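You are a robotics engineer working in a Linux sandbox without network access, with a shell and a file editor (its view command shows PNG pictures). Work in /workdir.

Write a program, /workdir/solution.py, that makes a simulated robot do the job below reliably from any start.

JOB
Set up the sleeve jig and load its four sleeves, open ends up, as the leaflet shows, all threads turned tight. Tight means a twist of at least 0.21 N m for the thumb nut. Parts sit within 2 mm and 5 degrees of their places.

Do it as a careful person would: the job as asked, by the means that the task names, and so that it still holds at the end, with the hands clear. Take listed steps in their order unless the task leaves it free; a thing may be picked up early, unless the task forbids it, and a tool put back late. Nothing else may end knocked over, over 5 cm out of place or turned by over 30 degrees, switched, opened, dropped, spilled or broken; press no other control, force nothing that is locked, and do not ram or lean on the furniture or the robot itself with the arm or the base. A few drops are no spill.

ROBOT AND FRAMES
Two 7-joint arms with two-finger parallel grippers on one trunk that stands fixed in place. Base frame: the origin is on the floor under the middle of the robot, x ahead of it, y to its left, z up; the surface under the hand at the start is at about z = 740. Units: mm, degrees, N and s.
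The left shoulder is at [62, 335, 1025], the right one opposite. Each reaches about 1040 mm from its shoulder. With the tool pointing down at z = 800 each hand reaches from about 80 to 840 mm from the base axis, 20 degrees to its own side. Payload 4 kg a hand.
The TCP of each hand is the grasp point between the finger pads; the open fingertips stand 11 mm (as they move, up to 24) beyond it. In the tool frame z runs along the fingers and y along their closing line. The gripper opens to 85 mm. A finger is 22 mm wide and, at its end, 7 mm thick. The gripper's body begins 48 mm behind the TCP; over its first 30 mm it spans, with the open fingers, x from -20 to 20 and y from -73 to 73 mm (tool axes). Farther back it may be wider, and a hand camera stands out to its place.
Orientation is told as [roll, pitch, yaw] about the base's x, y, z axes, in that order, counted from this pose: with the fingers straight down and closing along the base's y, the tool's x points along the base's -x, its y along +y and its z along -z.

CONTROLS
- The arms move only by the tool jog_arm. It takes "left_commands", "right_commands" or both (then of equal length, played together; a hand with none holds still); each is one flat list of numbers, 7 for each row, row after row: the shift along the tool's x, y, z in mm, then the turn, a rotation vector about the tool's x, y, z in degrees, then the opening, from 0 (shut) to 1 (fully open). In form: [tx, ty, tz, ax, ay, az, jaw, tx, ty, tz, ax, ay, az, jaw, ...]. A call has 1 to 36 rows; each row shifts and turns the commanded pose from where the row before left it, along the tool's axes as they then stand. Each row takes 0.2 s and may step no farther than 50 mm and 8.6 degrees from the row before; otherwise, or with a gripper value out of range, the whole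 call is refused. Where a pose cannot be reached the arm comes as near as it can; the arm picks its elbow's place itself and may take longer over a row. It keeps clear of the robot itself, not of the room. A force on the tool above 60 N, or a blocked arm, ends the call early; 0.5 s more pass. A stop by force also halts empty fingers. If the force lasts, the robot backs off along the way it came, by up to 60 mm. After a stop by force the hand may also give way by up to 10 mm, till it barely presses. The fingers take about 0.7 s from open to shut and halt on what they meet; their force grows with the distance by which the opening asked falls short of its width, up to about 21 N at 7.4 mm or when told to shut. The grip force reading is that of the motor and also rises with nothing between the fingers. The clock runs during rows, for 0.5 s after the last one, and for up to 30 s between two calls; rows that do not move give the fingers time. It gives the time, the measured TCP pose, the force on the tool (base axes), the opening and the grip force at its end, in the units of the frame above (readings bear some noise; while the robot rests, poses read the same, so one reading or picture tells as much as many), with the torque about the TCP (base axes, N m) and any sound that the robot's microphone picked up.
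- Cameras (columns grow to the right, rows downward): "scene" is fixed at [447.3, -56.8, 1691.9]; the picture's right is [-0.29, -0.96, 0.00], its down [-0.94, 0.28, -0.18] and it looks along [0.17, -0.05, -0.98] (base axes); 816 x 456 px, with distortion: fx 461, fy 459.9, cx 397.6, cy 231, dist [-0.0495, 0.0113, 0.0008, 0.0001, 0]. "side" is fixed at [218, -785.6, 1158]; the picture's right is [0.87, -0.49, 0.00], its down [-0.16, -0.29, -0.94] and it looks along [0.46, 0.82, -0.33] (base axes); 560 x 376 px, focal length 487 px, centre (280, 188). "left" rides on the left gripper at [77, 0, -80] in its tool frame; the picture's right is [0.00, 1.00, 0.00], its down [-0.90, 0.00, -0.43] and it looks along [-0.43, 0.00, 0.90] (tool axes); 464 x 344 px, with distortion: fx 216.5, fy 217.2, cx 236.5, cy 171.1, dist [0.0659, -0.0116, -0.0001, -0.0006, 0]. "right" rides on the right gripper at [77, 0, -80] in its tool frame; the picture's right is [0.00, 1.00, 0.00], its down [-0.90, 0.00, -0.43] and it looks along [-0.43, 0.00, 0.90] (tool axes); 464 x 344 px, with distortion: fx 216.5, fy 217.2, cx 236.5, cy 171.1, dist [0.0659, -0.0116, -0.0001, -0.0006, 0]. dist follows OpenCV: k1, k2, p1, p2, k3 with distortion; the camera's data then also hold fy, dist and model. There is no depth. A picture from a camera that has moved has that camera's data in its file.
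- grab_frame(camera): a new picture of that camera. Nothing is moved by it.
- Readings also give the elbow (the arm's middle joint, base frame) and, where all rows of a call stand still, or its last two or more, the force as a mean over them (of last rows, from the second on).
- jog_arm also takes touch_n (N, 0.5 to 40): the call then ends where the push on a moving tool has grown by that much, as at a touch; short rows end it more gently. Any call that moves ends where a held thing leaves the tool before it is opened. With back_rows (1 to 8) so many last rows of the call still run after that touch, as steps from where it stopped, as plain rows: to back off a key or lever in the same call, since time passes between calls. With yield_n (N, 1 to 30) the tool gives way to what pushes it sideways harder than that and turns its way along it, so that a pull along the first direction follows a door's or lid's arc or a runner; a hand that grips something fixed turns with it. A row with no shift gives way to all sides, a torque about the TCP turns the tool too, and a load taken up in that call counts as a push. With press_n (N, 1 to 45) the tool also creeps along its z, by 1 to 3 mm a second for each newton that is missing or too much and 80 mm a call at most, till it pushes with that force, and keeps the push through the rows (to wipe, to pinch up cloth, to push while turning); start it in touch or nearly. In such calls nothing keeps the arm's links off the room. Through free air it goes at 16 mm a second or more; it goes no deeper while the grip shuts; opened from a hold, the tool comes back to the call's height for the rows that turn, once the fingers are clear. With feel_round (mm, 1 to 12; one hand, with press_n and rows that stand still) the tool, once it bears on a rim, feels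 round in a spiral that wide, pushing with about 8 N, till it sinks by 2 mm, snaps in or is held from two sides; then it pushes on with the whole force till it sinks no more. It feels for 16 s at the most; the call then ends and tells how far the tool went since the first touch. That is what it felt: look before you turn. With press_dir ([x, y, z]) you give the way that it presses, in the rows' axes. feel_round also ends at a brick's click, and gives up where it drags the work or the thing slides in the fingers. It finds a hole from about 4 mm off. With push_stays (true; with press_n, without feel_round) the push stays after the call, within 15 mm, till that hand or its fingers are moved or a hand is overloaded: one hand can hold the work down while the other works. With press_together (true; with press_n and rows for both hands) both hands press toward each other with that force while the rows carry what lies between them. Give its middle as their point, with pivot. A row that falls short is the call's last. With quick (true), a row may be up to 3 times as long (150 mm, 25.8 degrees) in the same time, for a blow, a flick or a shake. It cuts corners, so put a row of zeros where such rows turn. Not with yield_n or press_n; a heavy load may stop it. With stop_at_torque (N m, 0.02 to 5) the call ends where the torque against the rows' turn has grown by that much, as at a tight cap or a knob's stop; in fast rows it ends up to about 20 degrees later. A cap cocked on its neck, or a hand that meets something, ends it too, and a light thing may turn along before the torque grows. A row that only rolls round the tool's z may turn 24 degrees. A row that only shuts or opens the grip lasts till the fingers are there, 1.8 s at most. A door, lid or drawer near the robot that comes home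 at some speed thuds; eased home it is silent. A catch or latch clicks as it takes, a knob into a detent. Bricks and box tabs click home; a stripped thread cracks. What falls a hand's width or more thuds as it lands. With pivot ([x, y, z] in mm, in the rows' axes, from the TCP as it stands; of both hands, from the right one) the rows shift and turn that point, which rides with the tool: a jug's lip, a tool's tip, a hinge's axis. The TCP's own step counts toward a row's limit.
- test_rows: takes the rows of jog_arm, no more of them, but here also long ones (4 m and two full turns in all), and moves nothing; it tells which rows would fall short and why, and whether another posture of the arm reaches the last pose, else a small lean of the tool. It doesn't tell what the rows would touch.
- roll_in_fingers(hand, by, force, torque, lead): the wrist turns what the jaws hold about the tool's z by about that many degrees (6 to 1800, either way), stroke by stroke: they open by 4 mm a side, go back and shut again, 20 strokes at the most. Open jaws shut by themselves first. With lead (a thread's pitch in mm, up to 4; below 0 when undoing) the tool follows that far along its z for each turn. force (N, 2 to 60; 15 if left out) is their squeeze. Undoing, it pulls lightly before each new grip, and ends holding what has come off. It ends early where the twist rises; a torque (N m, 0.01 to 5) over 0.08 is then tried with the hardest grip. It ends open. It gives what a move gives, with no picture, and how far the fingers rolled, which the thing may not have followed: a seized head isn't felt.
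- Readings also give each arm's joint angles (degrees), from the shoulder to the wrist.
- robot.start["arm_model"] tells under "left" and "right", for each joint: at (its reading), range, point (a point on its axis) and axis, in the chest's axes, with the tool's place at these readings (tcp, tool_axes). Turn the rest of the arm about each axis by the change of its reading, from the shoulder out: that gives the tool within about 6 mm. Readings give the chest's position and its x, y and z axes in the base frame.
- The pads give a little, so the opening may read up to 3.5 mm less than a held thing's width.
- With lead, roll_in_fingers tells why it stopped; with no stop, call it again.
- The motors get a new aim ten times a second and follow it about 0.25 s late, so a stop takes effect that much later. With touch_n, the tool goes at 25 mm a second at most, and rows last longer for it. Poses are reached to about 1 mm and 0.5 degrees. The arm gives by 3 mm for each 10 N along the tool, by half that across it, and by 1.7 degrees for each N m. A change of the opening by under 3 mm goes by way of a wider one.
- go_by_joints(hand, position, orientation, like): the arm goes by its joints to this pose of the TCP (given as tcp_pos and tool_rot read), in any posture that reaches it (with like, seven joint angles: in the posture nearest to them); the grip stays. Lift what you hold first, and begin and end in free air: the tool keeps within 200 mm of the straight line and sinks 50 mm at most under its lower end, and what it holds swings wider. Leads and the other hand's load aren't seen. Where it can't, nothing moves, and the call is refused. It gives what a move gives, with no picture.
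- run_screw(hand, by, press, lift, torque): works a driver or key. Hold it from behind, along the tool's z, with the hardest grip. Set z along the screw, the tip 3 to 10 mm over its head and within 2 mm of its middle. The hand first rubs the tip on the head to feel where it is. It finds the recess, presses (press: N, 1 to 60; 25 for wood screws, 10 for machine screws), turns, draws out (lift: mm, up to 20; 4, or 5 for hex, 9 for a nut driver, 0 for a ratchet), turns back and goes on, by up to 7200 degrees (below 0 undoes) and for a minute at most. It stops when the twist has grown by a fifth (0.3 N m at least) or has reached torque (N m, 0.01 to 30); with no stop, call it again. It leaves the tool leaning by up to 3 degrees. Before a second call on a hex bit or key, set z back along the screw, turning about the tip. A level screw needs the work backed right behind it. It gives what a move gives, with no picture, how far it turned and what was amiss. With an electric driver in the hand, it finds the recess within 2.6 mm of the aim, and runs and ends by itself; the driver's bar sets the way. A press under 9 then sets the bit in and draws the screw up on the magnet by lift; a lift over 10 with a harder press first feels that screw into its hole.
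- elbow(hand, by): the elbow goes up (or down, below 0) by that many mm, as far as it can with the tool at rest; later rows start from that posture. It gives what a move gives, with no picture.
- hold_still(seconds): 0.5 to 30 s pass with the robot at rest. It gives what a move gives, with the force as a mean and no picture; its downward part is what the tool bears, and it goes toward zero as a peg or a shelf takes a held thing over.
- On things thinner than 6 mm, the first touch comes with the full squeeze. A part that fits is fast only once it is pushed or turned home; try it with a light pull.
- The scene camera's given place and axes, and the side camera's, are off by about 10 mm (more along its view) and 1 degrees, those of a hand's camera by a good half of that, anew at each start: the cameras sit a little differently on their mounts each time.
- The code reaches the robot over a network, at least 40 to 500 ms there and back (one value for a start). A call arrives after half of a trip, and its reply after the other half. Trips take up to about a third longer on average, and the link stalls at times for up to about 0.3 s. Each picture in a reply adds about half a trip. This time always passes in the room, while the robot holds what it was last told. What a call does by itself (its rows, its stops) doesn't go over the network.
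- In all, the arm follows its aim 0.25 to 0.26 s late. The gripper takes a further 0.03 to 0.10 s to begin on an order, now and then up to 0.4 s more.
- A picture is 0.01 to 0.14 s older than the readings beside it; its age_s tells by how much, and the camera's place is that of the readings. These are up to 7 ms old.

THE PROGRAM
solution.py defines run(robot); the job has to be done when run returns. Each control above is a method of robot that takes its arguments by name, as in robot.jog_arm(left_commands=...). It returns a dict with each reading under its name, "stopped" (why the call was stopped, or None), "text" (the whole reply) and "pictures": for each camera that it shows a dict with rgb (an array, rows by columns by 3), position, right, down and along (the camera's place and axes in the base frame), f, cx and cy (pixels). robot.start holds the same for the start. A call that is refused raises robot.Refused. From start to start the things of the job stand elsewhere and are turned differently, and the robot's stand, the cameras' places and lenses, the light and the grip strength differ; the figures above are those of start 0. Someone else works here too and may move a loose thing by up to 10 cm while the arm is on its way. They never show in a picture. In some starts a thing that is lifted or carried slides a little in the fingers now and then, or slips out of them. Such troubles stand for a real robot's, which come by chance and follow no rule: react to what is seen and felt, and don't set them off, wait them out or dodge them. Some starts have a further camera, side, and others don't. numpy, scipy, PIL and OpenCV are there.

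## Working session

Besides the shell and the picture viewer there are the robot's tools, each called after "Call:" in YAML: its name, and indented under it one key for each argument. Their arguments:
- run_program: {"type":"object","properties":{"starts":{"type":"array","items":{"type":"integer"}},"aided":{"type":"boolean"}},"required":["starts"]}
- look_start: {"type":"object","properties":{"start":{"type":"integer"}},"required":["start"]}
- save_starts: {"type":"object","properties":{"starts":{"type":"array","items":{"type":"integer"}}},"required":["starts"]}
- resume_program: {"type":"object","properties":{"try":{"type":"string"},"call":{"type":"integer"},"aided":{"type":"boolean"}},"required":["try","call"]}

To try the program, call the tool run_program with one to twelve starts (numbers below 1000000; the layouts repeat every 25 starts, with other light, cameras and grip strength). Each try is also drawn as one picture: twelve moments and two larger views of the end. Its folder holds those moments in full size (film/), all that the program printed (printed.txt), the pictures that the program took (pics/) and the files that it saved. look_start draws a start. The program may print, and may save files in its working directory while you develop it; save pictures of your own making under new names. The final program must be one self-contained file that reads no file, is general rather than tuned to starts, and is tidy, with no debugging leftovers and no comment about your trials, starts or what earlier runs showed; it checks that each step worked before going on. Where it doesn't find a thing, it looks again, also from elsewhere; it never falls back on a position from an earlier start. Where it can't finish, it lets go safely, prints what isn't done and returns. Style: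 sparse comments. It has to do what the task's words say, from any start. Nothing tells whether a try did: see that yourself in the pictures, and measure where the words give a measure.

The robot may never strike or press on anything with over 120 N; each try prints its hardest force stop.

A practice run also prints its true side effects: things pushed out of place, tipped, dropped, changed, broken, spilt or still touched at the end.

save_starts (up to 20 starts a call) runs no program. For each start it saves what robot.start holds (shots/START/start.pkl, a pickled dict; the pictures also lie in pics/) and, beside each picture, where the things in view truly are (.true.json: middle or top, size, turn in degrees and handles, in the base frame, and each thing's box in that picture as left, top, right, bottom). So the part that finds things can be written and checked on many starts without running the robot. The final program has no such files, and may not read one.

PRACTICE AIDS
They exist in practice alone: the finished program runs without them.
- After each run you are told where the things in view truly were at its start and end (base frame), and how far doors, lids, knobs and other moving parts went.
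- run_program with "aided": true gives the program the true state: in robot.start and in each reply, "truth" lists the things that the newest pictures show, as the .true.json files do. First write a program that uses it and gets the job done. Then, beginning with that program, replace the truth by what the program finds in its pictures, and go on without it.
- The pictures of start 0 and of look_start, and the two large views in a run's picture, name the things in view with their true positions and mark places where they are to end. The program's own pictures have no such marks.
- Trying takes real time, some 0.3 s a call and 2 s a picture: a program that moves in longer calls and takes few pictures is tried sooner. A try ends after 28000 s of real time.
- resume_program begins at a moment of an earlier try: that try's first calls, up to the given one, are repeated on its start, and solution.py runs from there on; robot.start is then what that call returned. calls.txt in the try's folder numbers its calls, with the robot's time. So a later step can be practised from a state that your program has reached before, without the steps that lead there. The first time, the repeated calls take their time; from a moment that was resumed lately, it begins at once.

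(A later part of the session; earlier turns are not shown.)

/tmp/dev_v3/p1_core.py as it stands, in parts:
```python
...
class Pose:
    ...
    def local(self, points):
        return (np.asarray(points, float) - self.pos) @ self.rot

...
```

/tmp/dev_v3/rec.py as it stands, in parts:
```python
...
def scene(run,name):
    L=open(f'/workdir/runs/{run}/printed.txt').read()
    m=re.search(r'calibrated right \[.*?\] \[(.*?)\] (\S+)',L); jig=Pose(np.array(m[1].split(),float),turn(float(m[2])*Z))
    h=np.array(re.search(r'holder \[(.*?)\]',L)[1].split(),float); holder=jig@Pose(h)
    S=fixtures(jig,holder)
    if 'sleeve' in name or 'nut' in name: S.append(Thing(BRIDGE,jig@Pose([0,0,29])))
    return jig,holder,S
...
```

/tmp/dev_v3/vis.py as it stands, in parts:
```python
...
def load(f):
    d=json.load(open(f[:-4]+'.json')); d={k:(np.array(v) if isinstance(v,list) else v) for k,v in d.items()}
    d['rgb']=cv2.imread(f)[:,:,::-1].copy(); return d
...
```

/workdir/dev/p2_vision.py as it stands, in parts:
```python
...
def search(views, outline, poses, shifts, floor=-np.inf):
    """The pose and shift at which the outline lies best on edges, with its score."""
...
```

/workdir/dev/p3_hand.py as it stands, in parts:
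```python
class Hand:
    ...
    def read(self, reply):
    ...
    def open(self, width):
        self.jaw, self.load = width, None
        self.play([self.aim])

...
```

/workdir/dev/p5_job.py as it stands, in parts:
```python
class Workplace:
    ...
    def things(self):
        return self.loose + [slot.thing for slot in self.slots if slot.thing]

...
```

```bash
cd /workdir && cat > /tmp/t55.py <<'E'
exec(open('/workdir/dev/rec.py').read())
import json
for run in sys.argv[1:]:
    L=open(f'/workdir/runs/{run}/printed.txt').read()
    s=int(run.split('start')[1])%25
    T=[q for f in glob.glob(f'/workdir/shots/{s}/pics/*.true.json') for q in (lambda t:t['things'] if isinstance(t,dict) else t)(json.load(open(f)))]
    log=pickle.load(open(f'/workdir/runs/{run}/log.pkl','rb')); T+=things(log)
    jig,holder,S=scene(run,'x')
    lf={(tuple(np.round(jig.local(q['centre']))),q['yaw']) for q in T if q['name']=='leaflet' and abs(q['centre'][1]-jig.pos[1])<250}
    print(run,re.search(r'leaflet.*',L)[0],[(np.array(a),b) for a,b in lf])
E
python3 /tmp/t55.py $(ls runs | grep -E "^(009|01)")
```

```text
009_start22 leaflet [219.6   0.3 -44.1] [(array([319.,  -1.,  88.]), -90.0)]
009_start4 leaflet [213.8   9.2 -43. ] [(array([314.,  11.,  88.]), -89.0)]
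010_start5 leaflet [220.   -0.2 -42. ] [(array([319.,   0.,  88.]), -90.0)]
010_start8 leaflet [216.    5.9 -42. ] [(array([316.,  -1.,  88.]), -90.0)]
011_start16 leaflet [204.   10.2 -42. ] [(array([301.,  11.,  88.]), -90.0)]
011_start33 leaflet [218.    4.7 -42. ] [(array([315.,   0.,  88.]), -90.0)]
012_start41 leaflet [204.   10.5 -42. ] [(array([302.,  10.,  88.]), -90.0)]
012_start58 leaflet [218.    2.3 -42. ] [(array([316.,   1.,  88.]), -90.0), (array([316.,   0.,  88.]), -91.0)]
013_start31 leaflet [197.9  28.4 -42. ] [(array([299.,  28.,  88.]), -88.0)]
013_start43 leaflet [190.  -61.9 -42. ] [(array([289., -67.,  88.]), -93.0)]
013_start44 leaflet [200.  52. -42.] [(array([297.,  55.,  88.]), -88.0)]
013_start49 leaflet [208.  86. -42.] [(array([307.,  87.,  88.]), -89.0)]
014_start27 leaflet [192.   -4.1 -42. ] [(array([291.,   4.,  88.]), -86.0)]
014_start28 leaflet [206.3 -97.4 -42. ] [(array([ 305., -101.,   87.]), -93.0)]
014_start32 leaflet [196.   -6.2 -42. ] [(array([295., -12.,  88.]), -94.0)]
014_start34 leaflet [220.  -2. -42.] [(array([319.,   0.,  88.]), -90.0)]
014_start36 leaflet [210.   -9.9 -42. ] [(array([309.,  -4.,  88.]), -88.0)]
014_start37 leaflet [ 215.8 -106.4  -42. ] [(array([ 315., -105.,   89.]), -90.0)]
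014_start38 leaflet [129.9 100.2 -42. ] [(array([274.,  70.,  87.]), -87.0)]
014_start40 leaflet [212.  -16.6 -42. ] [(array([312., -17.,  88.]), -90.0)]
014_start42 leaflet [218.   -9.8 -42. ] [(array([313.,  -7.,  88.]), -90.0)]
014_start45 leaflet [ 154. -104.  -42.] [(array([289., -58.,  88.]), -90.0)]
014_start46 leaflet [220.   -2.5 -42. ] [(array([318.,  -1.,  88.]), -90.0)]
014_start48 leaflet [220.   -0.5 -42. ] [(array([319.,  -1.,  88.]), -90.0)]
```

```bash
cd /workdir; ls; ls dev; wc -l dev/*.py; cat dev/build.sh; cat dev/p1_core.py
```

```text
__pycache__
dev
pics
runs
shots
solution.py
start0
base.py
build.sh
collect.py
exp1.py
inject.py
mont.py
off.py
p1_core.py
p2_vision.py
p3_hand.py
p4_world.py
p4b_find.py
p4c_round.py
p5_job.py
rec.py
vis.py
wrap.py
    46 dev/base.py
    32 dev/collect.py
    45 dev/exp1.py
    40 dev/inject.py
    11 dev/mont.py
    41 dev/off.py
   131 dev/p1_core.py
   383 dev/p2_vision.py
   198 dev/p3_hand.py
   219 dev/p4_world.py
   107 dev/p4b_find.py
   108 dev/p4c_round.py
   595 dev/p5_job.py
    36 dev/rec.py
    45 dev/vis.py
    43 dev/wrap.py
  2080 total
#!/bin/sh
cd /workdir; cat dev/p1_core.py dev/p2_vision.py dev/p3_hand.py dev/p4_world.py dev/p4b_find.py dev/p4c_round.py dev/p5_job.py dev/wrap.py $@ > solution.py; python3 -m py_compile solution.py; python3 -m pyflakes solution.py 2>/dev/null
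"""Sets up the sleeve jig: nests, guide bridge, thumb nuts, then the four sleeves."""
import contextlib
import copy
import functools
import itertools

import cv2
import numpy as np
from scipy.ndimage import map_coordinates
from scipy.optimize import least_squares, minimize
from scipy.spatial.transform import Rotation

X, Y, Z = np.eye(3)
TOOL_DOWN = np.diag([-1.0, 1.0, -1.0])
UPPER_ARM, FOREARM, WRIST_TO_TCP = 420.8, 314.4, 309.5
REACH = 716.0
SURFACE = 740.0
MAX_LEAN = 56.0


class Setback(Exception):
    """A step did not work; looking again may mend it."""


@contextlib.contextmanager
def reported():
    try:
        yield
    except Setback as setback:
        print(setback)


def norm(v):
    return np.linalg.norm(v, axis=-1)


def cross(a, b):
    return np.array([a[1] * b[2] - a[2] * b[1], a[2] * b[0] - a[0] * b[2], a[0] * b[1] - a[1] * b[0]], float)


def unit(v):
    return v / np.maximum(norm(v), 1e-9)[..., None]


def flat(v):
    return np.asarray(v, float) * [1, 1, 0]


def turn(degrees):
    return cv2.Rodrigues(np.radians(np.asarray(degrees, float)))[0]


def turn_of(matrix):
    return Rotation.from_matrix(matrix).as_rotvec(degrees=True)


def angle(a, b):
    return np.degrees(np.arctan2(norm(cross(a, b)), np.dot(a, b)))


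def swing(a, b):
    """The smallest rotation that takes direction a to direction b, as a vector."""
    return unit(cross(a, b)) * angle(a, b)


def bearing(v):
    return np.degrees(np.arctan2(v[1], v[0]))


def heading(degrees):
    return turn(degrees * Z)[:, 0]


def frame_along(axis, yaw=0.0):
    return (turn(swing(Z, axis)) if axis[2] > -0.999 else turn(180 * X)) @ turn(yaw * Z)


def grid(*axes):
    return np.stack(np.meshgrid(*axes, indexing="ij"), -1).reshape(-1, len(axes)).astype(float)


def steps(half, step):
    n = int(round(half / step))
    return np.arange(-n, n + 1) * float(step)


class Pose:
    def __init__(self, pos, rot=np.eye(3)):
        self.pos, self.rot = np.array(pos, float), np.array(rot, float)

    def __call__(self, points):
        return np.asarray(points, float) @ self.rot.T + self.pos

    def __matmul__(self, other):
        return Pose(self(other.pos), self.rot @ other.rot)

    def __add__(self, shift):
        return Pose(self.pos + shift, self.rot)

    def local(self, points):
        return (np.asarray(points, float) - self.pos) @ self.rot

    def inverse(self):
        return Pose(-self.pos @ self.rot, self.rot.T)

    def nudged(self, twist, axes=np.eye(3)):
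        return Pose(self.pos + axes @ twist[:3], turn(axes @ twist[3:]) @ self.rot)

    def turned(self, degrees):
        return Pose(self.pos, self.rot @ turn(degrees))

    def levelled(self):
        return Pose(self.pos, turn(bearing(self.rot[:, 0]) * Z))

    @property
    def axis(self):
        return self.rot[:, 2]


def tool_rot(yaw, lean=np.zeros(3)):
    return turn(lean) @ turn(yaw * Z) @ TOOL_DOWN


def yaw_and_lean(rot):
    lean = swing(-Z, rot[:, 2])
    return bearing(-(turn(-lean) @ rot)[:, 0]), lean


def tip_length(opening):
    """How far the fingertips stand beyond the TCP."""
    return np.interp(opening, [0, 22, 43, 64, 85], [24.0, 23.4, 21.4, 17.4, 11.0])
```

```bash
cd /workdir; cat dev/p2_vision.py
```

```text
# Shapes, in mm. The jig's origin is midway between the discs' top faces; its y runs to the left.
BENCH = -45.0
PLATE_TOP = -33.0
POCKET_FLOOR = -12.0
POST_SHOULDER = 24.0
BRIDGE_TOP = 34.0
STUD_TOP = 41.0
NEST_FLOOR = -4.5
HOLDER = np.array([10.0, -225.0, -19.0])
HOLE_FLOOR = -20.0
OTHER_STATION = -368.0
HOLDER_HOLES = grid([-22, 22], [-20, 20], [0])
POSTS = (128.0, -128.0)
STATIONS = ((74.0, "blue", "aluminium"), (30.0, "red", "copper"), (-30.0, "blue", "aluminium"), (-74.0, "red", "copper"))


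@functools.lru_cache(maxsize=None)
def ring(radius, z, count, y=0.0):
    a = np.arange(count) * 2 * np.pi / count
    return np.c_[radius * np.cos(a), y + radius * np.sin(a), 0 * a + z, -np.sin(a), np.cos(a), 0 * a]


def segment(a, b, count):
    a, b = np.array(a, float), np.array(b, float)
    return np.c_[a + (np.arange(count)[:, None] + 0.5) / count * (b - a), np.tile(unit(b - a), (count, 1))]


def rectangle(half_x, half_y, z, spacing):
    corners = [(half_x, half_y, z), (-half_x, half_y, z), (-half_x, -half_y, z), (half_x, -half_y, z)]
    return np.vstack([segment(a, b, int(norm(np.subtract(a, b)) / spacing))
                      for a, b in zip(corners, corners[1:] + corners[:1])])


def jig_outline(eye):
    return np.vstack([ring(45.7, 0, 90, y) for y in (-52, 52)] + [ring(12.2, 0, 28, y) for y, _, _ in STATIONS])


def holder_outline(eye):
    return np.vstack([rectangle(40, 37.5, 0, 4)] + [ring(5, 0, 12) + np.r_[hole, 0, 0, 0] for hole in HOLDER_HOLES])


class Cylinder:
    """A round part: (radius, length) sections from its top or open end, at +z, downward."""

    def __init__(self, name, colour, sections, bore, grip_depth):
        self.name, self.colour, self.bore, self.grip_depth = name, colour, bore, grip_depth
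        self.radius, self.height = sections[0][0], sum(length for _, length in sections)
        self.width, self.half = 2 * self.radius, np.array([self.radius, self.radius, self.height / 2])
        levels = self.height / 2 - np.cumsum([0] + [length for _, length in sections])
        self.sections = [(radius, top, bottom) for (radius, _), top, bottom in zip(sections, levels, levels[1:])]
        self.surface = np.vstack([ring(radius, z, 12)[:, :3] for radius, top, bottom in self.sections
                                  for z in np.linspace(top, bottom, 2 + int((top - bottom) / 6))])

    def outline(self, eye):
        parts, distance = [], norm(eye[:2])
        for radius, top, bottom in self.sections:
            count = int(np.clip(3.3 * radius, 24, 40))
            for end, z in ((1, top), (-1, bottom)):
                if end * (eye[2] - z) < 0.15 * norm(eye) or (end > 0 and radius < self.radius):
                    arc = ring(radius, z - 0.15 * end * self.radius ** 0.5, count)
                    parts.append(arc[arc[:, :2] @ eye[:2] > radius ** 2])
                else:
                    parts.append(ring(0.96 * radius, z, count))
                    if self.bore > 4 and (end > 0 or radius < self.radius):
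                        parts.append(ring(self.bore, z, 20))
            if distance > 0.2 * norm(eye):
                for side in (1, -1):
                    foot = radius * heading(bearing(eye) + side * np.degrees(np.arccos(min(radius / distance, 1))))
                    parts.append(segment(foot + bottom * Z, foot + top * Z, int((top - bottom) / 2.2)))
        points = np.vstack(parts)
        below = np.maximum(self.sections[0][2] - points[:, 2:3], 0) * (eye[2] > 0)
        crossing = points[:, :2] + (eye[:2] - points[:, :2]) * below / (abs(eye[2]) + below + 1)
        return points[(norm(crossing) > self.radius) | (norm(points[:, :2]) > 0.9 * self.radius)
                      | (points[:, 2] > self.sections[0][2]) | (eye[2] < self.sections[0][2])]


class Bar:
    """The guide bridge, its length along y. It is the same either way up and either way round."""
    name, colour, width, height, radius = "guide bridge", "grey", 30.0, 10.0, 0.0
    half = np.array([15.0, 144.0, 5.0])
    holes = POSTS + tuple(y for y, _, _ in STATIONS)
    surface = grid([-15, 15], steps(144, 8), [-5, 5])

    def outline(self, eye):
        face, side = 5 * np.sign(eye[2] + 1e-9), 15 * np.sign(eye[0])
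        parts = [rectangle(14.8, 143.8, face, 4)] + [ring(6.0, face, 16, y) for y in self.holes]
        if abs(eye[0]) > 30:
            parts.append(segment((side, -144, -face), (side, 144, -face), 36))
        return np.vstack(parts)


NESTS = {colour: Cylinder(f"{colour} nest", colour, [(11.0, 26.0)], 6.0, 12.0) for colour in ("red", "blue")}
SLEEVES = {metal: Cylinder(f"{metal} sleeve", metal, [(3.7, 64.6)], 3.1, 17.0) for metal in ("copper", "aluminium")}
NUT = Cylinder("thumb nut", "brass", [(14.0, 10.5), (8.5, 5.5)], 4.9, 13.5)
BRIDGE = Bar()


def finger_hulls(opening):
    """Corner points of the convex pieces of both fingers, in the tool frame."""
    half, tip = opening / 2, tip_length(opening)
    pieces = [(11, [(half, tip), (half + 7.5, tip), (half + 8, tip - 15), (half + 15, tip - 38), (half, tip - 38)]),
              (18, [(half + 1, tip - 39), (half + 19, tip - 37), (62 + half / 4, -56), (62 + half / 4, -80), (12, -80)])]
    return [np.array([(x, side * y, z) for y, z in profile for x in (-depth, depth)])
            for depth, profile in pieces for side in (1, -1)]


class View:
    """A picture of a hand camera. `mount` is the correction to where that camera is said to sit."""

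    def __init__(self, picture, mount, tool, opening):
        self.focal = np.array([picture["f"], picture.get("fy", picture["f"])])
        self.centre = np.array([picture["cx"], picture["cy"]])
        self.dist = np.array(picture.get("dist", np.zeros(5)), float)
        self.stated = Pose(picture["position"], np.c_[picture["right"], picture["down"], picture["along"]])
        self.tool, self.opening = tool, opening
        self.raw = cv2.GaussianBlur(picture["rgb"].astype(np.float32), (0, 0), 0.6)
        self.size = np.array(self.raw.shape[1::-1])
        self.remount(mount)
        self.sort_colours()
        self.find_edges()

    def remount(self, mount):
        self.camera = self.stated @ Pose(mount[:3], turn(mount[3:]))
        self.free = np.zeros(self.raw.shape[:2], bool)
        self.free[2:-2, 3:-2] = True
        self.free = self.without(map(self.tool, finger_hulls(self.opening))).free

    def on_tool(self):
        """This view with the tool's frame for the world."""
        view = copy.copy(self)
        view.camera = self.tool.inverse() @ self.camera
        return view

    def without(self, hulls):
        """This view with the convex bodies blanked out."""
        view, mask = copy.copy(self), self.free.astype(np.uint8)
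        for hull in hulls:
            hull = hull[self.camera.local(hull)[:, 2] > 0]
            if len(hull):
                cv2.fillConvexPoly(mask, cv2.convexHull(np.round(self.project(hull)).astype(np.int32)), 0)
        view.free = mask > 0
        return view

    def past(self, solids, point):
        """This view without the solids that stand in front of the point."""
        def in_front(solid):
            gap = solid.distance(point)
            away = unit(solid.distance(point + 0.1 * np.eye(3)) - gap)
            return gap > 0 and (self.camera.pos - point) @ away < -gap and solid.distance(sight).min() < 40
        sight = np.linspace(point, self.camera.pos, 20)
        return self.without(solid.corners(0.5) for solid in solids if in_front(solid))

    def sort_colours(self):
        """Colour classes, with the green mat as the reference for the colour cast."""
        smooth = cv2.GaussianBlur(self.raw, (0, 0), 0.7) + 4
        red, blue = np.log(smooth[..., 0] / smooth[..., 1]), np.log(smooth[..., 2] / smooth[..., 1])
        mat = (red < -0.17) & (red > -0.8) & (blue < 0.08) & (smooth[..., 1] > 50)
        self.light = smooth[..., 1] / (np.median(smooth[..., 1][mat]) if mat.any() else 128)
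        if mat.sum() > 500:
            unclipped = np.clip((259 - smooth[..., 1:].max(-1)) / 20, 0, 1)
            red = red - unclipped * (np.median(red[mat]) + 0.36)
            blue = blue - unclipped * (np.median(blue[mat]) + 0.25)
        pale = (np.abs(red) < 0.21) & (np.abs(blue + 0.03) < 0.25) & (self.light > 0.6)
        copper = (red > 0.05) & (blue < np.minimum(-0.33, -0.4 * red)) & (blue > -0.4 - 1.8 * red)
        sheen = cv2.morphologyEx(copper.astype(np.uint8), cv2.MORPH_CLOSE, np.ones((11, 11), np.uint8)) > 0
        self.colours = {
            "bench": (np.abs(red + 0.42) < 0.22) & (np.abs(blue + 0.25) < 0.2) & (self.light > 0.2),
            "grey": pale,
            "aluminium": pale,
            "red": (red > 0.4) & (blue > -0.4 * red),
            "blue": (blue > 0.25) & (red < -0.3),
            "copper": sheen & (red > -0.12) & (blue < -0.4 * red),
            "brass": (red < 0.4) & (((red > -0.12) & (blue < np.where(smooth[..., 0] > 235, -0.17, -0.36)))
                                    | ((red > -0.35) & (blue < -0.55))),
        }

    def find_edges(self):
        """Edge direction (doubled angle) times a strength that saturates."""
        image = np.log(self.raw + 30)
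        gx, gy = (cv2.Sobel(image, cv2.CV_32F, *d, scale=1 / 8) for d in ((1, 0), (0, 1)))
        field = np.dstack([(gx * gx - gy * gy).sum(-1), 2 * (gx * gy).sum(-1)])
        strength = norm(field)[..., None]
        self.field = cv2.GaussianBlur(field / (strength + 0.07 ** 2), (0, 0), 0.8)

    def project(self, points, camera=None):
        q = (camera or self.camera).local(points)
        x, y = q[..., 0] / np.maximum(q[..., 2], 1), q[..., 1] / np.maximum(q[..., 2], 1)
        k1, k2, p1, p2, k3 = self.dist
        r = np.minimum(x * x + y * y, 2.5)
        gain = 1 + r * (k1 + r * (k2 + r * k3)) + 2 * (p1 * y + p2 * x)
        return np.clip(np.stack([x * gain + p2 * r, y * gain + p1 * r], -1) * self.focal + self.centre, -3000, 3000)

    def ray(self, pixel):
        matrix = np.array([[self.focal[0], 0, self.centre[0]], [0, self.focal[1], self.centre[1]], [0, 0, 1]])
        return unit(self.camera.rot @ [*cv2.undistortPoints(np.array([[pixel]], float), matrix, self.dist).ravel(), 1])

    def on_level(self, pixel, z):
        ray = self.ray(pixel)
        return self.camera.pos + ray * (z - self.camera.pos[2]) / min(ray[2], -0.05)

    def at(self, image, pixels):
        index = np.clip(np.round(pixels), 0, self.size - 1).astype(int)
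        return image[index[..., 1], index[..., 0]]

    def colour_at(self, points):
        return np.median(self.at(self.raw, self.project(points)), 0) + 8

    def sees(self, points):
        return self.at(self.free, self.project(points))

    def share(self, colour, points):
        """The part of the visible points that has this colour."""
        pixels = self.project(points)
        seen = self.at(self.free, pixels)
        return self.at(self.colours[colour], pixels)[seen].sum() / max(seen.sum(), 0.3 * len(points), 1)

    def trace(self, outline, pose, floor=-np.inf):
        """The outline's visible points in its own frame, their pixels and their normals in the picture."""
        model = outline(pose.local(self.camera.pos))
        points = pose(model[:, :3])
        pixels = self.project(points)
        tangents = unit(self.project(pose(model[:, :3] + 0.1 * model[:, 3:])) - pixels)
        keep = self.at(self.free, pixels) & (points[:, 2] > floor)
        return model[keep, :3], pixels[keep], np.c_[tangents[:, 1], -tangents[:, 0]][keep]

    def edge_match(self, pixels, normals):
        doubled = np.c_[normals[:, 0] ** 2 - normals[:, 1] ** 2, 2 * normals[:, 0] * normals[:, 1]]
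        return (self.at(self.field, pixels) * doubled).sum(-1) * self.at(self.free, pixels)

    def nearest_edges(self, pixels, normals, span):
        """The strongest edge near each pixel along its normal, and whether there is one."""
        t = steps(span + 1, 0.25)
        xy = pixels[:, None] + normals[:, None] * t[:, None]
        profile = np.stack([map_coordinates(self.raw[..., c], [xy[..., 1], xy[..., 0]], order=1, mode="nearest")
                            for c in range(3)], -1)
        slope, t = norm(profile[:, 4:] - profile[:, :-4]), t[2:-2]
        best = np.clip((slope * np.exp(-0.5 * (t / span) ** 2)).argmax(1), 2, len(t) - 3)
        before, peak, after = (slope[np.arange(len(best)), best + d] for d in (-2, 0, 2))
        offset = t[best] + np.clip(0.25 * (before - after) / np.minimum(before - 2 * peak + after, -1e-6), -0.5, 0.5)
        found = (peak > 3 + 0.02 * profile.mean((1, 2))) & (peak >= before) & (peak >= after)
        return pixels + normals * offset[:, None], found


def search(views, outline, poses, shifts, floor=-np.inf):
    """The pose and shift at which the outline lies best on edges, with its score."""
    best = (-1.0, poses[0])
    for pose in poses:
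        total, count = np.zeros(len(shifts)), 0
        for view in views:
            points, _, normals = view.trace(outline, pose, floor)
            total += view.edge_match(view.project(pose(points) + shifts[:, None]), normals).sum(-1)
            count += len(points)
        score = total / max(count, 30)
        if score.max() > best[0]:
            best = (score.max(), pose + shifts[score.argmax()])
    return best


def matches(view, outline, pose, span, floor=-np.inf):
    points, pixels, normals = view.trace(outline, pose, floor)
    if not len(points):
        return points, pixels, normals, 0
    edges, found = view.nearest_edges(pixels, normals, span)
    return points[found], edges[found], normals[found], len(points)


def refine(views, outline, pose, spread, axes=np.eye(3), floor=-np.inf, spans=(3, 2, 1.5, 1.2)):
    """Fits the outline to edges. `spread` is the doubt in shift and turn about `axes`.

    Returns the pose and the part of the outline that lies on an edge."""
    spread, twist = np.maximum(spread, 1e-3), np.zeros(6)
    for span in spans:
        found = [matches(view, outline, pose.nudged(twist, axes), span, floor) for view in views]

        def errors(twist):
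            moved = pose.nudged(twist, axes)
            return np.concatenate([((view.project(moved(points)) - edges) * normals).sum(1)
                                   for view, (points, edges, normals, _) in zip(views, found)])
        for _ in range(3):
            error = errors(twist)
            slope = np.stack([errors(twist + 0.01 * d) - error for d in np.eye(6)], 1) / 0.01
            weight = 1 / (1 + (error / (0.3 * span)) ** 2)
            twist = twist - np.linalg.solve(slope.T * weight @ slope + np.diag(spread ** -2),
                                            slope.T @ (weight * error) + twist / spread ** 2)
    return pose.nudged(twist, axes), (np.abs(errors(twist)) < 0.7).sum() / max(sum(f[3] for f in found), 30)


def spot_jig(view, z):
    """Looks for the two discs on the level z."""
    places = grid(np.arange(300, 950, 3), np.arange(-600, 450, 3), [z])
    places = places[view.sees(places)]
    middle = Pose(view.on_level(view.centre * [1, 0.7], z))
    rim = ring(45.7, 0, 32)
    normals = view.project(middle(rim[:, :3] + 0.1 * rim[:, 3:])) - view.project(middle(rim[:, :3]))
    score = view.edge_match(view.project(places[:, None] + rim[:, :3]), unit(normals[:, ::-1] * [1, -1])).mean(1)
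    peaks = []
    for _ in range(8):
        peaks.append(places[score.argmax()])
        score[norm(places - peaks[-1]) < 15] = -1
    best = (0.0, None)
    for a, b in itertools.combinations(peaks, 2):
        if abs(norm(a - b) - 104) < 14:
            pose = Pose((a + b) / 2, turn(((bearing(a - b)) % 180 - 90) * Z))
            best = max(best, fit_jig([view], pose, 6)[::-1], key=lambda fit: fit[0])
    return Pose([*best[1].pos[:2], z], best[1].levelled().rot) if best[0] > 0.5 else None


def fit_jig(views, guess, doubt):
    poses = [guess.nudged(np.r_[0, 0, dz, 0, 0, yaw]) for dz in (-9, -4.5, 0, 4.5, 9) for yaw in (-2, 0, 2)]
    _, pose = search(views, jig_outline, poses, grid(steps(doubt, 1.5), steps(doubt, 1.5), [0]))
    return refine(views, jig_outline, pose, [9, 9, 9, 1, 1, 3])


def calibrate(views, jig, jig_known):
    """The camera's mount and the jig's pose from several views of the jig, and how well they agree."""
    found = []
    for view in views:
        pose, support = fit_jig([view], jig, 21)
        found.append(matches(view, jig_outline, pose, 1.5) if support > 0.45 else None)
    views, found = [v for v, f in zip(views, found) if f], [f for f in found if f]
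    if len(views) < 2:
        return np.zeros(6), jig, 0.0
    spread = np.r_[8, 8, 8, 1.5, 1.5, 1.5, [1, 1, 0.3, 0.02] if jig_known else [50, 50, 0.3, 50]]

    def jig_at(p):
        return jig.nudged(np.r_[p[6:9], 0, 0, p[9]])

    def errors(p):
        mount, pose = Pose(p[:3], turn(p[3:6])), jig_at(p)
        return np.concatenate([((view.project(pose(points), view.stated @ mount) - edges) * normals).sum(1)
                               for view, (points, edges, normals, _) in zip(views, found)] + [0.3 * p / spread])
    p = least_squares(errors, np.zeros(10), loss="soft_l1").x
    for span in (2, 1.5, 1.2):
        for view in views:
            view.remount(p[:6])
        found = [matches(view, jig_outline, jig_at(p), span) for view in views]
        p = least_squares(errors, p, loss="cauchy", f_scale=0.3).x
    return p[:6], jig_at(p), (np.abs(errors(p)[:-10]) < 0.7).sum() / sum(f[3] for f in found)


def blobs(view, colour):
    """Area, middle pixel and thickness of each patch of this colour, the largest first."""
    mask = cv2.morphologyEx((view.colours[colour] & view.free).astype(np.uint8), cv2.MORPH_CLOSE, np.ones((3, 3), np.uint8))
    _, labels, stats, middles = cv2.connectedComponentsWithStats(mask)
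    depth, areas = cv2.distanceTransform(mask, cv2.DIST_L2, 3), stats[:, 4]
    return [(areas[i], middles[i], 2 * depth[labels == i].max()) for i in np.argsort(-areas) if i and areas[i] > 15]


class Chart:
    """Several views laid together on one level, seen from above."""
    CELL = 2.0

    def __init__(self, views, centre, z, reach=440):
        side = steps(reach, self.CELL)
        self.places = (grid(side, side, [0]) + [centre[0], centre[1], z]).reshape(len(side), len(side), 3)
        seen, bench, pale = np.zeros((3, len(side), len(side)), np.float32)
        for view in views:
            pixels = view.project(self.places)
            weight = view.at(view.free, pixels) * unit(view.camera.pos - self.places)[..., 2] ** 4
            seen += weight
            bench += weight * view.at(view.colours["bench"], pixels)
            pale += weight * view.at(view.colours["grey"], pixels)
        self.bench, self.pale = bench / (seen + 1e-3), pale / (seen + 1e-3)

    def best_match(self, pale_boxes, surround, other_boxes, yaws, allowed):
        """Where boxes (x, y, half x, half y) are best filled with pale colour, and the other ones with the surround."""
        side = steps(max(max(abs(x) + hx, abs(y) + hy) for x, y, hx, hy in pale_boxes + other_boxes) * 1.15, self.CELL)
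        cells = grid(side, side, [0]).reshape(len(side), len(side), 3)
        allowed, best = allowed(self.places), (-1.0, None)
        for yaw in yaws:
            local, score = cells @ turn(yaw * Z), allowed.astype(np.float32)
            for layer, boxes in ((self.pale, pale_boxes), (surround, other_boxes)):
                kernel = sum((np.abs(local[..., 0] - x) <= hx) & (np.abs(local[..., 1] - y) <= hy) for x, y, hx, hy in boxes)
                score = score * cv2.filter2D(layer, -1, (kernel / kernel.sum()).astype(np.float32))
            if score.max() > best[0]:
                best = (score.max(), Pose(self.places.reshape(-1, 3)[score.argmax()], turn(yaw * Z)))
        return best

    def is_bare(self, points):
        index = np.clip(np.round((points - self.places[0, 0]) / self.CELL), 0, len(self.bench) - 1).astype(int)
        return self.bench[index[:, 0], index[:, 1]].mean() > 0.85
```

```bash
cd /workdir; cat dev/p3_hand.py dev/p4_world.py
```

```text
class Hand:
    """One arm, its gripper and its camera."""

    def __init__(self, robot, name):
        self.robot, self.name = robot, name
        self.side = 1 if name == "left" else -1
        start = robot.start
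        self.shoulder = start["chest position"] + np.array(start["arm_model"][name]["point"][1]) @ start["chest axes"]
        self.mount = np.zeros(6)
        self.jig = None
        self.jaw = 85.0
        self.load = self.lost = None
        self.parked = False
        self.read(start)
        self.lose_aim()
        camera = start["pictures"][name]
        self.eye, self.gaze = self.pose.local(camera["position"]), np.array(camera["along"]) @ self.pose.rot

    def lose_aim(self):
        self.aim, self.doubt = self.pose, 4.0

    def read(self, reply):
        def get(key):
            return reply[f"{self.name}_{key}"]
        rot = Rotation.from_euler("xyz", get("tool_rot"), degrees=True).as_matrix() @ TOOL_DOWN
        self.pose = Pose(get("tcp_pos"), rot)
        self.opening = get("opening")
        self.last_joint = get("joint angles")[6]
        self.force = np.array(reply.get(f"{self.name}_mean force", get("wrist_force")))
        self.torque = np.array(get("ft_torque"))
        return reply

    def call(self, control, **arguments):
        try:
            return self.read(getattr(self.robot, control)(**arguments))
        except self.robot.Refused as refusal:
            raise Setback(f"the {self.name} hand refused: {refusal}")

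    def to_wrist(self, pose):
        return pose.pos - WRIST_TO_TCP * pose.axis - self.shoulder

    def outward(self, point):
        return unit(flat(point - self.shoulder))

    def winding(self, pose):
        """How far the last joint is turned from the stop at which the camera faces the shoulder."""
        return (self.side * (yaw_and_lean(pose.rot)[0] - bearing(self.to_wrist(pose))) + 15) % 360 - 15

    def reaches(self, pose):
        wrist = self.to_wrist(pose)
        distance, hinge = norm(wrist), cross(Z, unit(flat(wrist)))
        if not 250 < distance < REACH:
            return False
        dip = np.arccos((distance ** 2 + FOREARM ** 2 - UPPER_ARM ** 2) / (2 * distance * FOREARM))
        forearm = turn(np.degrees(dip) * hinge) @ unit(wrist)
        margin = 40 * abs(pose.axis @ hinge)
        return (pose.axis @ cross(hinge, forearm) > 0.05 and angle(pose.axis, forearm) < 111
                and 8 + margin < self.winding(pose) < 315 - margin)

    def drawn_in(self, pose):
        """The pose, brought toward the shoulder if it is too far off."""
        wrist = self.to_wrist(pose)
        return pose + -unit(flat(wrist)) * max(0.0, norm(flat(wrist)) - np.sqrt(REACH ** 2 - wrist[2] ** 2) + 1)

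    def facing(self, point, winding, lean=0.0):
        """A tool orientation over the point, leaning away from the shoulder."""
        out = self.outward(point)
        return tool_rot(bearing(out) + self.side * winding, lean * cross(out, Z))

    def peering(self, point, direction, distance):
        """The pose in which the camera looks at the point from that direction."""
        away = unit(flat(direction))
        rot = tool_rot(bearing(-away), (angle(direction, Z) - angle(self.gaze, Z)) * cross(Z, away))
        return Pose(point + distance * direction - rot @ self.eye, rot)

    def path(self, start, goal, wound, step):
        yaw0, lean0 = yaw_and_lean(start.rot)
        yaw1, lean1 = yaw_and_lean(goal.rot)
        spin = (yaw1 - yaw0 + 180) % 360 - 180
        if abs(spin) > 20:
            needed = self.side * (self.winding(goal) - wound) + bearing(self.to_wrist(goal)) - bearing(self.to_wrist(start))
            spin += 360 * round((needed - spin) / 360)
        count = int(np.ceil(max(norm(goal.pos - start.pos) / step, (abs(spin) + norm(lean1 - lean0)) / 8.0, 1e-3)))
        speed = np.ones(count) if count < 3 else np.r_[0.35, 0.7, np.ones(count - 2), 0.7, 0.35]
        return [Pose(start.pos + s * (goal.pos - start.pos), tool_rot(yaw0 + s * spin, lean0 + s * (lean1 - lean0)))
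                for s in np.cumsum(speed) / speed.sum()]

    def play(self, poses, **options):
        """Sends the poses as rows. Returns True if a touch, or the torque asked for, ended them."""
        for first in range(0, len(poses), 36):
            batch = poses[first:first + 36]
            reply = self.call("jog_arm", **self.rows(batch), **options)
            stopped = reply["stopped"] or ""
            short = any("out of reach" in key for key in reply)
            if "on the row's line" in stopped:
                way = unit(batch[-1].pos - self.aim.pos)
                self.aim = Pose(self.aim.pos + way * (way @ (self.pose.pos - self.aim.pos)), batch[-1].rot)
                self.doubt += 0.3
            elif stopped or short:
                self.lose_aim()
            else:
                self.aim = batch[-1]
            if self.load and ("left the tool" in stopped or self.opening < 3):
                self.lost, self.load = self.load, None
                raise Setback(f"the {self.lost.kind.name} slipped out of the fingers")
            if "asked" in stopped:
                return True
            if stopped or short:
                raise Setback(f"the {self.name} hand was stopped: {stopped or 'out of reach'}")
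        return False

    def course(self, goals, step):
        poses, start = [], self.aim
        wound = self.winding(start)
        wound += 360 * round((165 - self.last_joint - wound) / 360)
        for goal in goals:
            poses += self.path(start, goal, wound, step)
            start, wound = goal, self.winding(goal)
        return poses

    def rows(self, poses):
        moves = [a.inverse() @ b for a, b in zip([self.aim] + poses, poses)]
        rows = [float(v) for move in moves for v in (*move.pos, *turn_of(move.rot), min(self.jaw / 85.0, 1.0))]
        return {f"{self.name}_commands": rows}

    def can_go(self, *goals):
        poses = self.course(goals, 40)
        return "fall short" not in self.robot.test_rows(**self.rows(poses[::-1 - len(poses) // 36][::-1]))["text"]

    def move(self, *goals, step=None):
        """Goes through the poses in free air and comes to rest at the last."""
        self.doubt += 0.02 + (0.003 * norm(goals[-1].pos - self.aim.pos)) ** 2
        self.play(self.course(goals, step or (25 if self.load else 42)) + [goals[-1]] * 2)
        gain = self.doubt / (self.doubt + 0.4)
        self.aim = self.aim.nudged(gain * np.r_[self.pose.pos - self.aim.pos, turn_of(self.pose.rot @ self.aim.rot.T)])
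        self.doubt *= 1 - gain

    def settle(self, goal, tolerance=0.55):
        """Works off what the joints' friction leaves of the way to a pose near by."""
        for gain in (1.0, 0.7, 0.7, 0.5):
            shift, twist = goal.pos - self.pose.pos, turn_of(goal.rot @ self.pose.rot.T)
            if norm(shift * [1, 1, 0.5]) < tolerance and norm(twist) < 0.45:
                return
            target = self.aim.nudged(gain * np.r_[shift, twist])
            self.play(self.course([target], 10) + [target])

    def feel(self, goal, force, step=5.0):
        """Goes slowly to the pose. Returns True if a touch ended that."""
        return self.play(self.course([goal], step) + [goal], touch_n=force)

    def press(self, poses, force, **options):
        """Goes through the poses while pushing downward, then eases off."""
        down = [float(v) for v in -Z @ self.pose.rot]
        self.call("jog_arm", **self.rows(poses), press_n=force, press_dir=down, **options)
        self.lose_aim()

    def feel_for_hole(self, width):
        self.press([self.aim] * 2, 10, feel_round=width)

    def wiggle(self, degrees):
        swings = degrees * np.sin(np.linspace(0, 2 * np.pi, 25))
        self.press([self.aim.nudged(np.r_[0, 0, 0, 0, 0, yaw]) for yaw in swings], 5)

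    def screw(self, lead, torque):
        """Turns a nut down for as long as one call allows, and unwinds the wrist. Returns the angle."""
        self.load = None
        reply = self.call("roll_in_fingers", hand=self.name, by=1800, lead=lead, torque=torque)
        self.jaw = self.opening
        self.lose_aim()
        unwind = self.side * (self.last_joint - np.clip(self.last_joint, -70, 70))
        self.move(self.aim.nudged(np.r_[0, 0, 0, 0, 0, unwind]))
        return reply["fingers rolled"]

    def resists(self, torque):
        """Whether the gripped thing withstands this clockwise twist."""
        return self.play([self.aim.turned(degrees * Z) for degrees in range(2, 40, 2)], stop_at_torque=torque)

    def open(self, width):
        self.jaw, self.load = width, None
        self.play([self.aim])

    def shut(self):
        self.jaw = 0.0
        self.play([self.aim])

    def look(self):
        picture = self.robot.grab_frame(camera=self.name)["pictures"][self.name]
        return View(picture, self.mount, self.pose, self.opening)

    def measure_load(self, rise):
        """Looks at the load before and after a move, so that no edge behind it misleads. Returns the second view."""
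        first = self.look()
        self.move(self.aim + rise * Z)
        views = [first, self.look()]
        self.load.pose = fit_held(views, self.load)
        return views[1]


class Solid:
    """A box whose upright edges are rounded by `radius`."""

    def __init__(self, pose, half, radius=0.0):
        self.pose, self.half, self.radius = pose, np.array(half, float), radius

    @property
    def top(self):
        return self.corners()[:, 2].max()

    def distance(self, points):
        q = np.abs(self.pose.local(points)) - self.half
        around = q[..., :2] + self.radius
        side = norm(np.maximum(around, 0)) + np.minimum(around.max(-1), 0) - self.radius
        return np.hypot(np.maximum(side, 0), np.maximum(q[..., 2], 0)) + np.minimum(np.maximum(side, q[..., 2]), 0)

    def corners(self, margin=0.0):
        rim = ring(self.radius + margin, 0, 24)[:, :3]
        inner = self.half + [-self.radius, -self.radius, margin]
        return self.pose((grid(*[(-1, 1)] * 3)[:, None] * inner + rim).reshape(-1, 3))


class Thing(Solid):
    def __init__(self, kind, pose):
        super().__init__(pose, kind.half, kind.radius)
        self.kind = kind


class Slot:
    """A part's place in the jig's frame. Its foot meets the jig at `entry`; `rim` is the surface round it."""

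    def __init__(self, kind, y, bottom, entry, rim, max_lean):
        self.kind, self.depth, self.rim, self.max_lean = kind, entry - bottom, rim, max_lean
        self.seat = Pose([0, y, bottom + kind.height / 2])
        self.thing, self.done = None, False

    def __str__(self):
        y = self.seat.pos[1]
        return self.kind.name + (f" {abs(y):.0f} mm {'left' if y > 0 else 'right'} of the middle" if y else "")


def fixtures(jig, holder):
    def block(frame, x, y, half_x, half_y, low, high, radius=0.0):
        return Solid(frame @ Pose([x, y, (low + high) / 2]), (half_x, half_y, (high - low) / 2), radius)
    solids = [block(jig, 0, 0, 2000, 2000, BENCH - 100, BENCH), block(jig, 0, 0, 57.5, 150, BENCH, PLATE_TOP),
              block(jig, 30, OTHER_STATION - 300, 102, 300, BENCH, 15),
              block(holder, 0, 0, 40, 37.5, -26, 0), block(holder, 0, 0, 66, 11, -26, -20)]
    for side in (1, -1):
        solids += [block(jig, 0, 52 * side, 46.5, 46.5, PLATE_TOP, 0, 46.5), block(jig, 135, 100 * side, 30, 7, BENCH, -31),
                   block(jig, 0, 128 * side, 9, 9, PLATE_TOP, POST_SHOULDER, 9), block(jig, 0, 128 * side, 4, 4, 0, STUD_TOP, 4)]
        solids += [block(jig, x, 137 * side, 6, 6, PLATE_TOP, -29, 6) for x in (-44, 44)]
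    return solids


def leaflet_solid(lower_edge):
    return Solid(lower_edge @ Pose([0, 0, 0], turn(30 * Y)) @ Pose([20, 0, 148]), (22, 218, 155))


@functools.lru_cache
def hand_cloud(opening):
    """Points on the outside of the fingers, the gripper, its camera and the wrist, in the tool frame."""
    points = []
    for hull, spacing in zip(finger_hulls(opening), (5, 5, 11, 11)):
        profile = hull[::2]
        for a, b in zip(profile, np.roll(profile, -1, 0)):
            line = np.linspace(a, b, int(norm(b - a) / spacing) + 2)[:-1]
            points += [line * [across, 1, 1] for across in np.linspace(-1, 1, int(2 * abs(a[0]) / spacing) + 1)]
    points += [ring(radius, z, 16)[:, :3] for radius, z in ((38, -78), (40, -110), (48, -150), (48, -200), (50, -260), (55, -320))]
    points += [grid([62, 80, 98], [-18, 0, 18], [-70, -90, -112]), grid([60, 90, 120], [-40, 0, 40], [-130, -165]),
               grid([-62], [-28, 0, 28], [-95, -120, -145])]
    return np.vstack(points)


def gaps(points, solids, limit):
    """The distance from the points to each solid that may be within the limit."""
    middle = points.mean(0)
    size = norm(points - middle).max()
    return np.array([solid.distance(points).min() for solid in solids if solid.distance(middle) < size + limit] + [limit])


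def put_down(places, solids):
    """The places, each on the highest of the solids that stands there."""
    tops = [np.where(solid.distance(flat(places) + (solid.top - 0.5) * Z) < 0, solid.top, 0) for solid in solids]
    return flat(places) + np.max(tops, 0)[:, None] * Z


def crowding(points, solids):
    near = gaps(points, solids, 10.0)
    return np.inf if near.min() < 0.5 else 0.6 * (np.maximum(10 - near, 0) ** 2).sum()


def lean_of(tool):
    return angle(tool.axis, -Z)


def lowest(kind, pose):
    return pose(kind.surface)[:, 2].min()


def lowest_fingertip(tool, span):
    return tool(grid([-11, 11], [-span / 2 - 11, span / 2 + 11], [tip_length(span)]))[:, 2].min()


def gripping(tips, closing, along, span, floor):
    """The tool pose with its fingertips at a point, or as far above it as the floor asks."""
    tool = Pose(tips - tip_length(span) * along, np.c_[cross(closing, along), closing, along])
    return tool + max(0.0, floor - lowest_fingertip(tool, span)) * Z


def bridge_grasps(pose, floor):
    """Grips across the bridge's width; if it is far rolled over, upright grips that reach down round all of it."""
    length = pose.rot[:, 1]
    across = unit(cross(length, Z))
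    down = cross(length, across)
    rolled = (np.degrees(np.arctan2(pose.axis @ across, -pose.axis @ down)) + 90) % 180 - 90
    square, deep = (turn(rolled * length), 10) if abs(rolled) < 12 else (np.eye(3), 14)
    for side, roll, pitch, shift in itertools.product((1, -1), steps(20, 5), steps(24, 12), steps(50, 25)):
        rot = square @ turn(roll * length) @ turn(pitch * across)
        span = np.ptp(pose(BRIDGE.surface) @ rot @ across)
        tool = gripping(pose.pos + shift * length + deep * rot @ down, side * rot @ across, rot @ down, span, floor)
        yield tool, span, 3 * abs(roll) + (1 + abs(rolled) / 12) * abs(pitch) + 0.8 * abs(shift)


def side_grasps(kind, pose, floor, slants=(0, 10, 20, 30, 36, 42, 48, 60, 75, 90, 105, 120, 132, 138, 150, 165, 180)):
    """Grips across a round part, with the fingers at a slant to its axis."""
    _, top, bottom = kind.sections[0]
    spine = pose(np.arange(bottom + 0.5, top)[:, None] * Z)
    level = unit(cross(Z, pose.axis)) if abs(pose.axis[2]) < 0.999 else Y
    for spin, slant in itertools.product(range(0, 360, 15), slants):
        closing = turn(spin * pose.axis) @ level
        forward = cross(closing, pose.axis)
        sine, cosine = np.sin(np.radians(slant)), np.cos(np.radians(slant))
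        along = sine * forward - cosine * pose.axis
        if angle(along, -Z) > MAX_LEAN or abs(closing[2]) > 0.55:
            continue
        deep = min(kind.height - 1.5, 24 if abs(cosine) > 0.6 else kind.height / 2 + 11)
        across = 9 * sine if slant < 125 else min(9 * sine, max(kind.radius - 1.5 + 11 * cosine, 0))
        depths = [(kind.grip_depth, 0)] * (slant < 40) + [(deep, 5)] * (slant > 25)
        for (depth, extra), side, offset in itertools.product(depths, (1, -1), (0, 4, -4)):
            tips = pose.pos + np.copysign(1, cosine) * (kind.height / 2 - depth + 11 * sine) * pose.axis + across * forward
            tool = gripping(tips + offset * cross(closing, along), side * closing, along, kind.width, floor)
            x, _, z = tool.local(spine).T
            contact = ((np.abs(x) < 11) & (z < tip_length(kind.width))).sum()
            overreach = (tool(grid([-11, 11], [0], [tip_length(kind.width)])) - pose.pos) @ forward
            if contact >= 4 and overreach.max() > 2.2:
                yield tool, kind.width, lean_of(tool) + extra + 4 * abs(offset) + 4 * max(0, 9 - contact) + 60 * abs(closing[2])


def end_grasps(kind, pose, floor):
    """Grips on the two ends of a lying part."""
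    across = unit(cross(pose.axis, Z))
    for side, lean, offset in itertools.product((1, -1), steps(30, 15), steps(8, 4)):
        along = turn(lean * pose.axis) @ cross(pose.axis, across)
        tool = gripping(pose.pos + 9 * along + offset * across, side * pose.axis, along, kind.height, floor)
        if tool.local(pose.pos)[2] < tip_length(kind.height) - 1:
            yield tool, kind.height, 30 + lean_of(tool) + 2 * abs(offset)


def grasps(thing):
    """Ways to grip a thing: (tool pose, width between the pads, cost)."""
    kind, pose = thing.kind, thing.pose
    floor = lowest(kind, pose) + (0.7 if kind in SLEEVES.values() else 1.5)
    if kind is BRIDGE:
        return list(bridge_grasps(pose, floor))
    return [*side_grasps(kind, pose, floor), *(end_grasps(kind, pose, floor) if abs(pose.axis[2]) < 0.3 else ())]


def held(thing, tool, span):
    """The thing in the tool's frame, as pads this far apart hold it."""
    pose = tool.inverse() @ thing.pose
    if thing.kind is BRIDGE:
        pose = pose.turned(180 * Y) if pose.axis[2] > 0 else pose
        length = unit(pose.rot[:, 1] * [1, 0, 1])
        up = Y if span < 18 else unit(pose.axis * [1, abs(pose.axis[1]) > 0.12, 1])
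        rot = np.c_[unit(cross(length, up)), length, unit(cross(cross(length, up), length))]
    elif abs(pose.axis[1]) > 0.7:
        rot = turn(-90 * np.sign(pose.axis[1]) * X)
    else:
        axis = unit(pose.axis * [1, 0, 1])
        rot = np.c_[cross(Y, axis), Y, axis]
    return Thing(thing.kind, Pose(pose.pos * [1, 0, 1], rot))


def seatings(seat, load):
    """The tool poses that put the held part at `seat`."""
    back = load.pose.inverse()
    tools = [seat.turned(spin * Z) @ back for spin in range(0, 360, 180 if load.kind is BRIDGE else 15)]
    return [tool for tool in tools if lean_of(tool) < MAX_LEAN]


def nearest_seating(seat, load, tool):
    if load.kind is BRIDGE:
        tools = [seat.turned(spin * Z) @ load.pose.inverse() for spin in (0, 180)]
        return max(tools, key=lambda pose: np.trace(pose.rot.T @ tool.rot))
    part = tool @ load.pose
    return Pose(seat.pos, turn(swing(part.axis, seat.axis)) @ part.rot) @ load.pose.inverse()


def resting(kind, place, tilt, yaw=0.0):
    """The pose of a part that stands (tilt 0), lies (90) or stands on its head (180) on this place."""
    pose = Pose(place, turn(yaw * Z) @ turn(tilt * Y))
    return pose + (pose.pos[2] - lowest(kind, pose)) * Z


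def headroom(tool, opening):
    """How high the fingertips are, or the rest of the hand less a margin if that is lower."""
    cloud = hand_cloud(round(opening + 9))
    return (tool(cloud)[:, 2] - 5 * (cloud[:, 2] < -40)).min()


def best_rest(load, room):
    """The most upright tilt at which the held part can be put on the bench with this much headroom."""
    for tilt in (0, 90) if load.kind is not BRIDGE else (0, 15, 30, 45):
        if any(headroom(tool, load.kind.width) > room and (load.kind is not BRIDGE or abs(tool.rot[2, 1]) < 0.4)
               for tool in seatings(resting(load.kind, np.zeros(3), tilt), load)):
            return tilt
    return 180 if load.kind is not BRIDGE else 54
```

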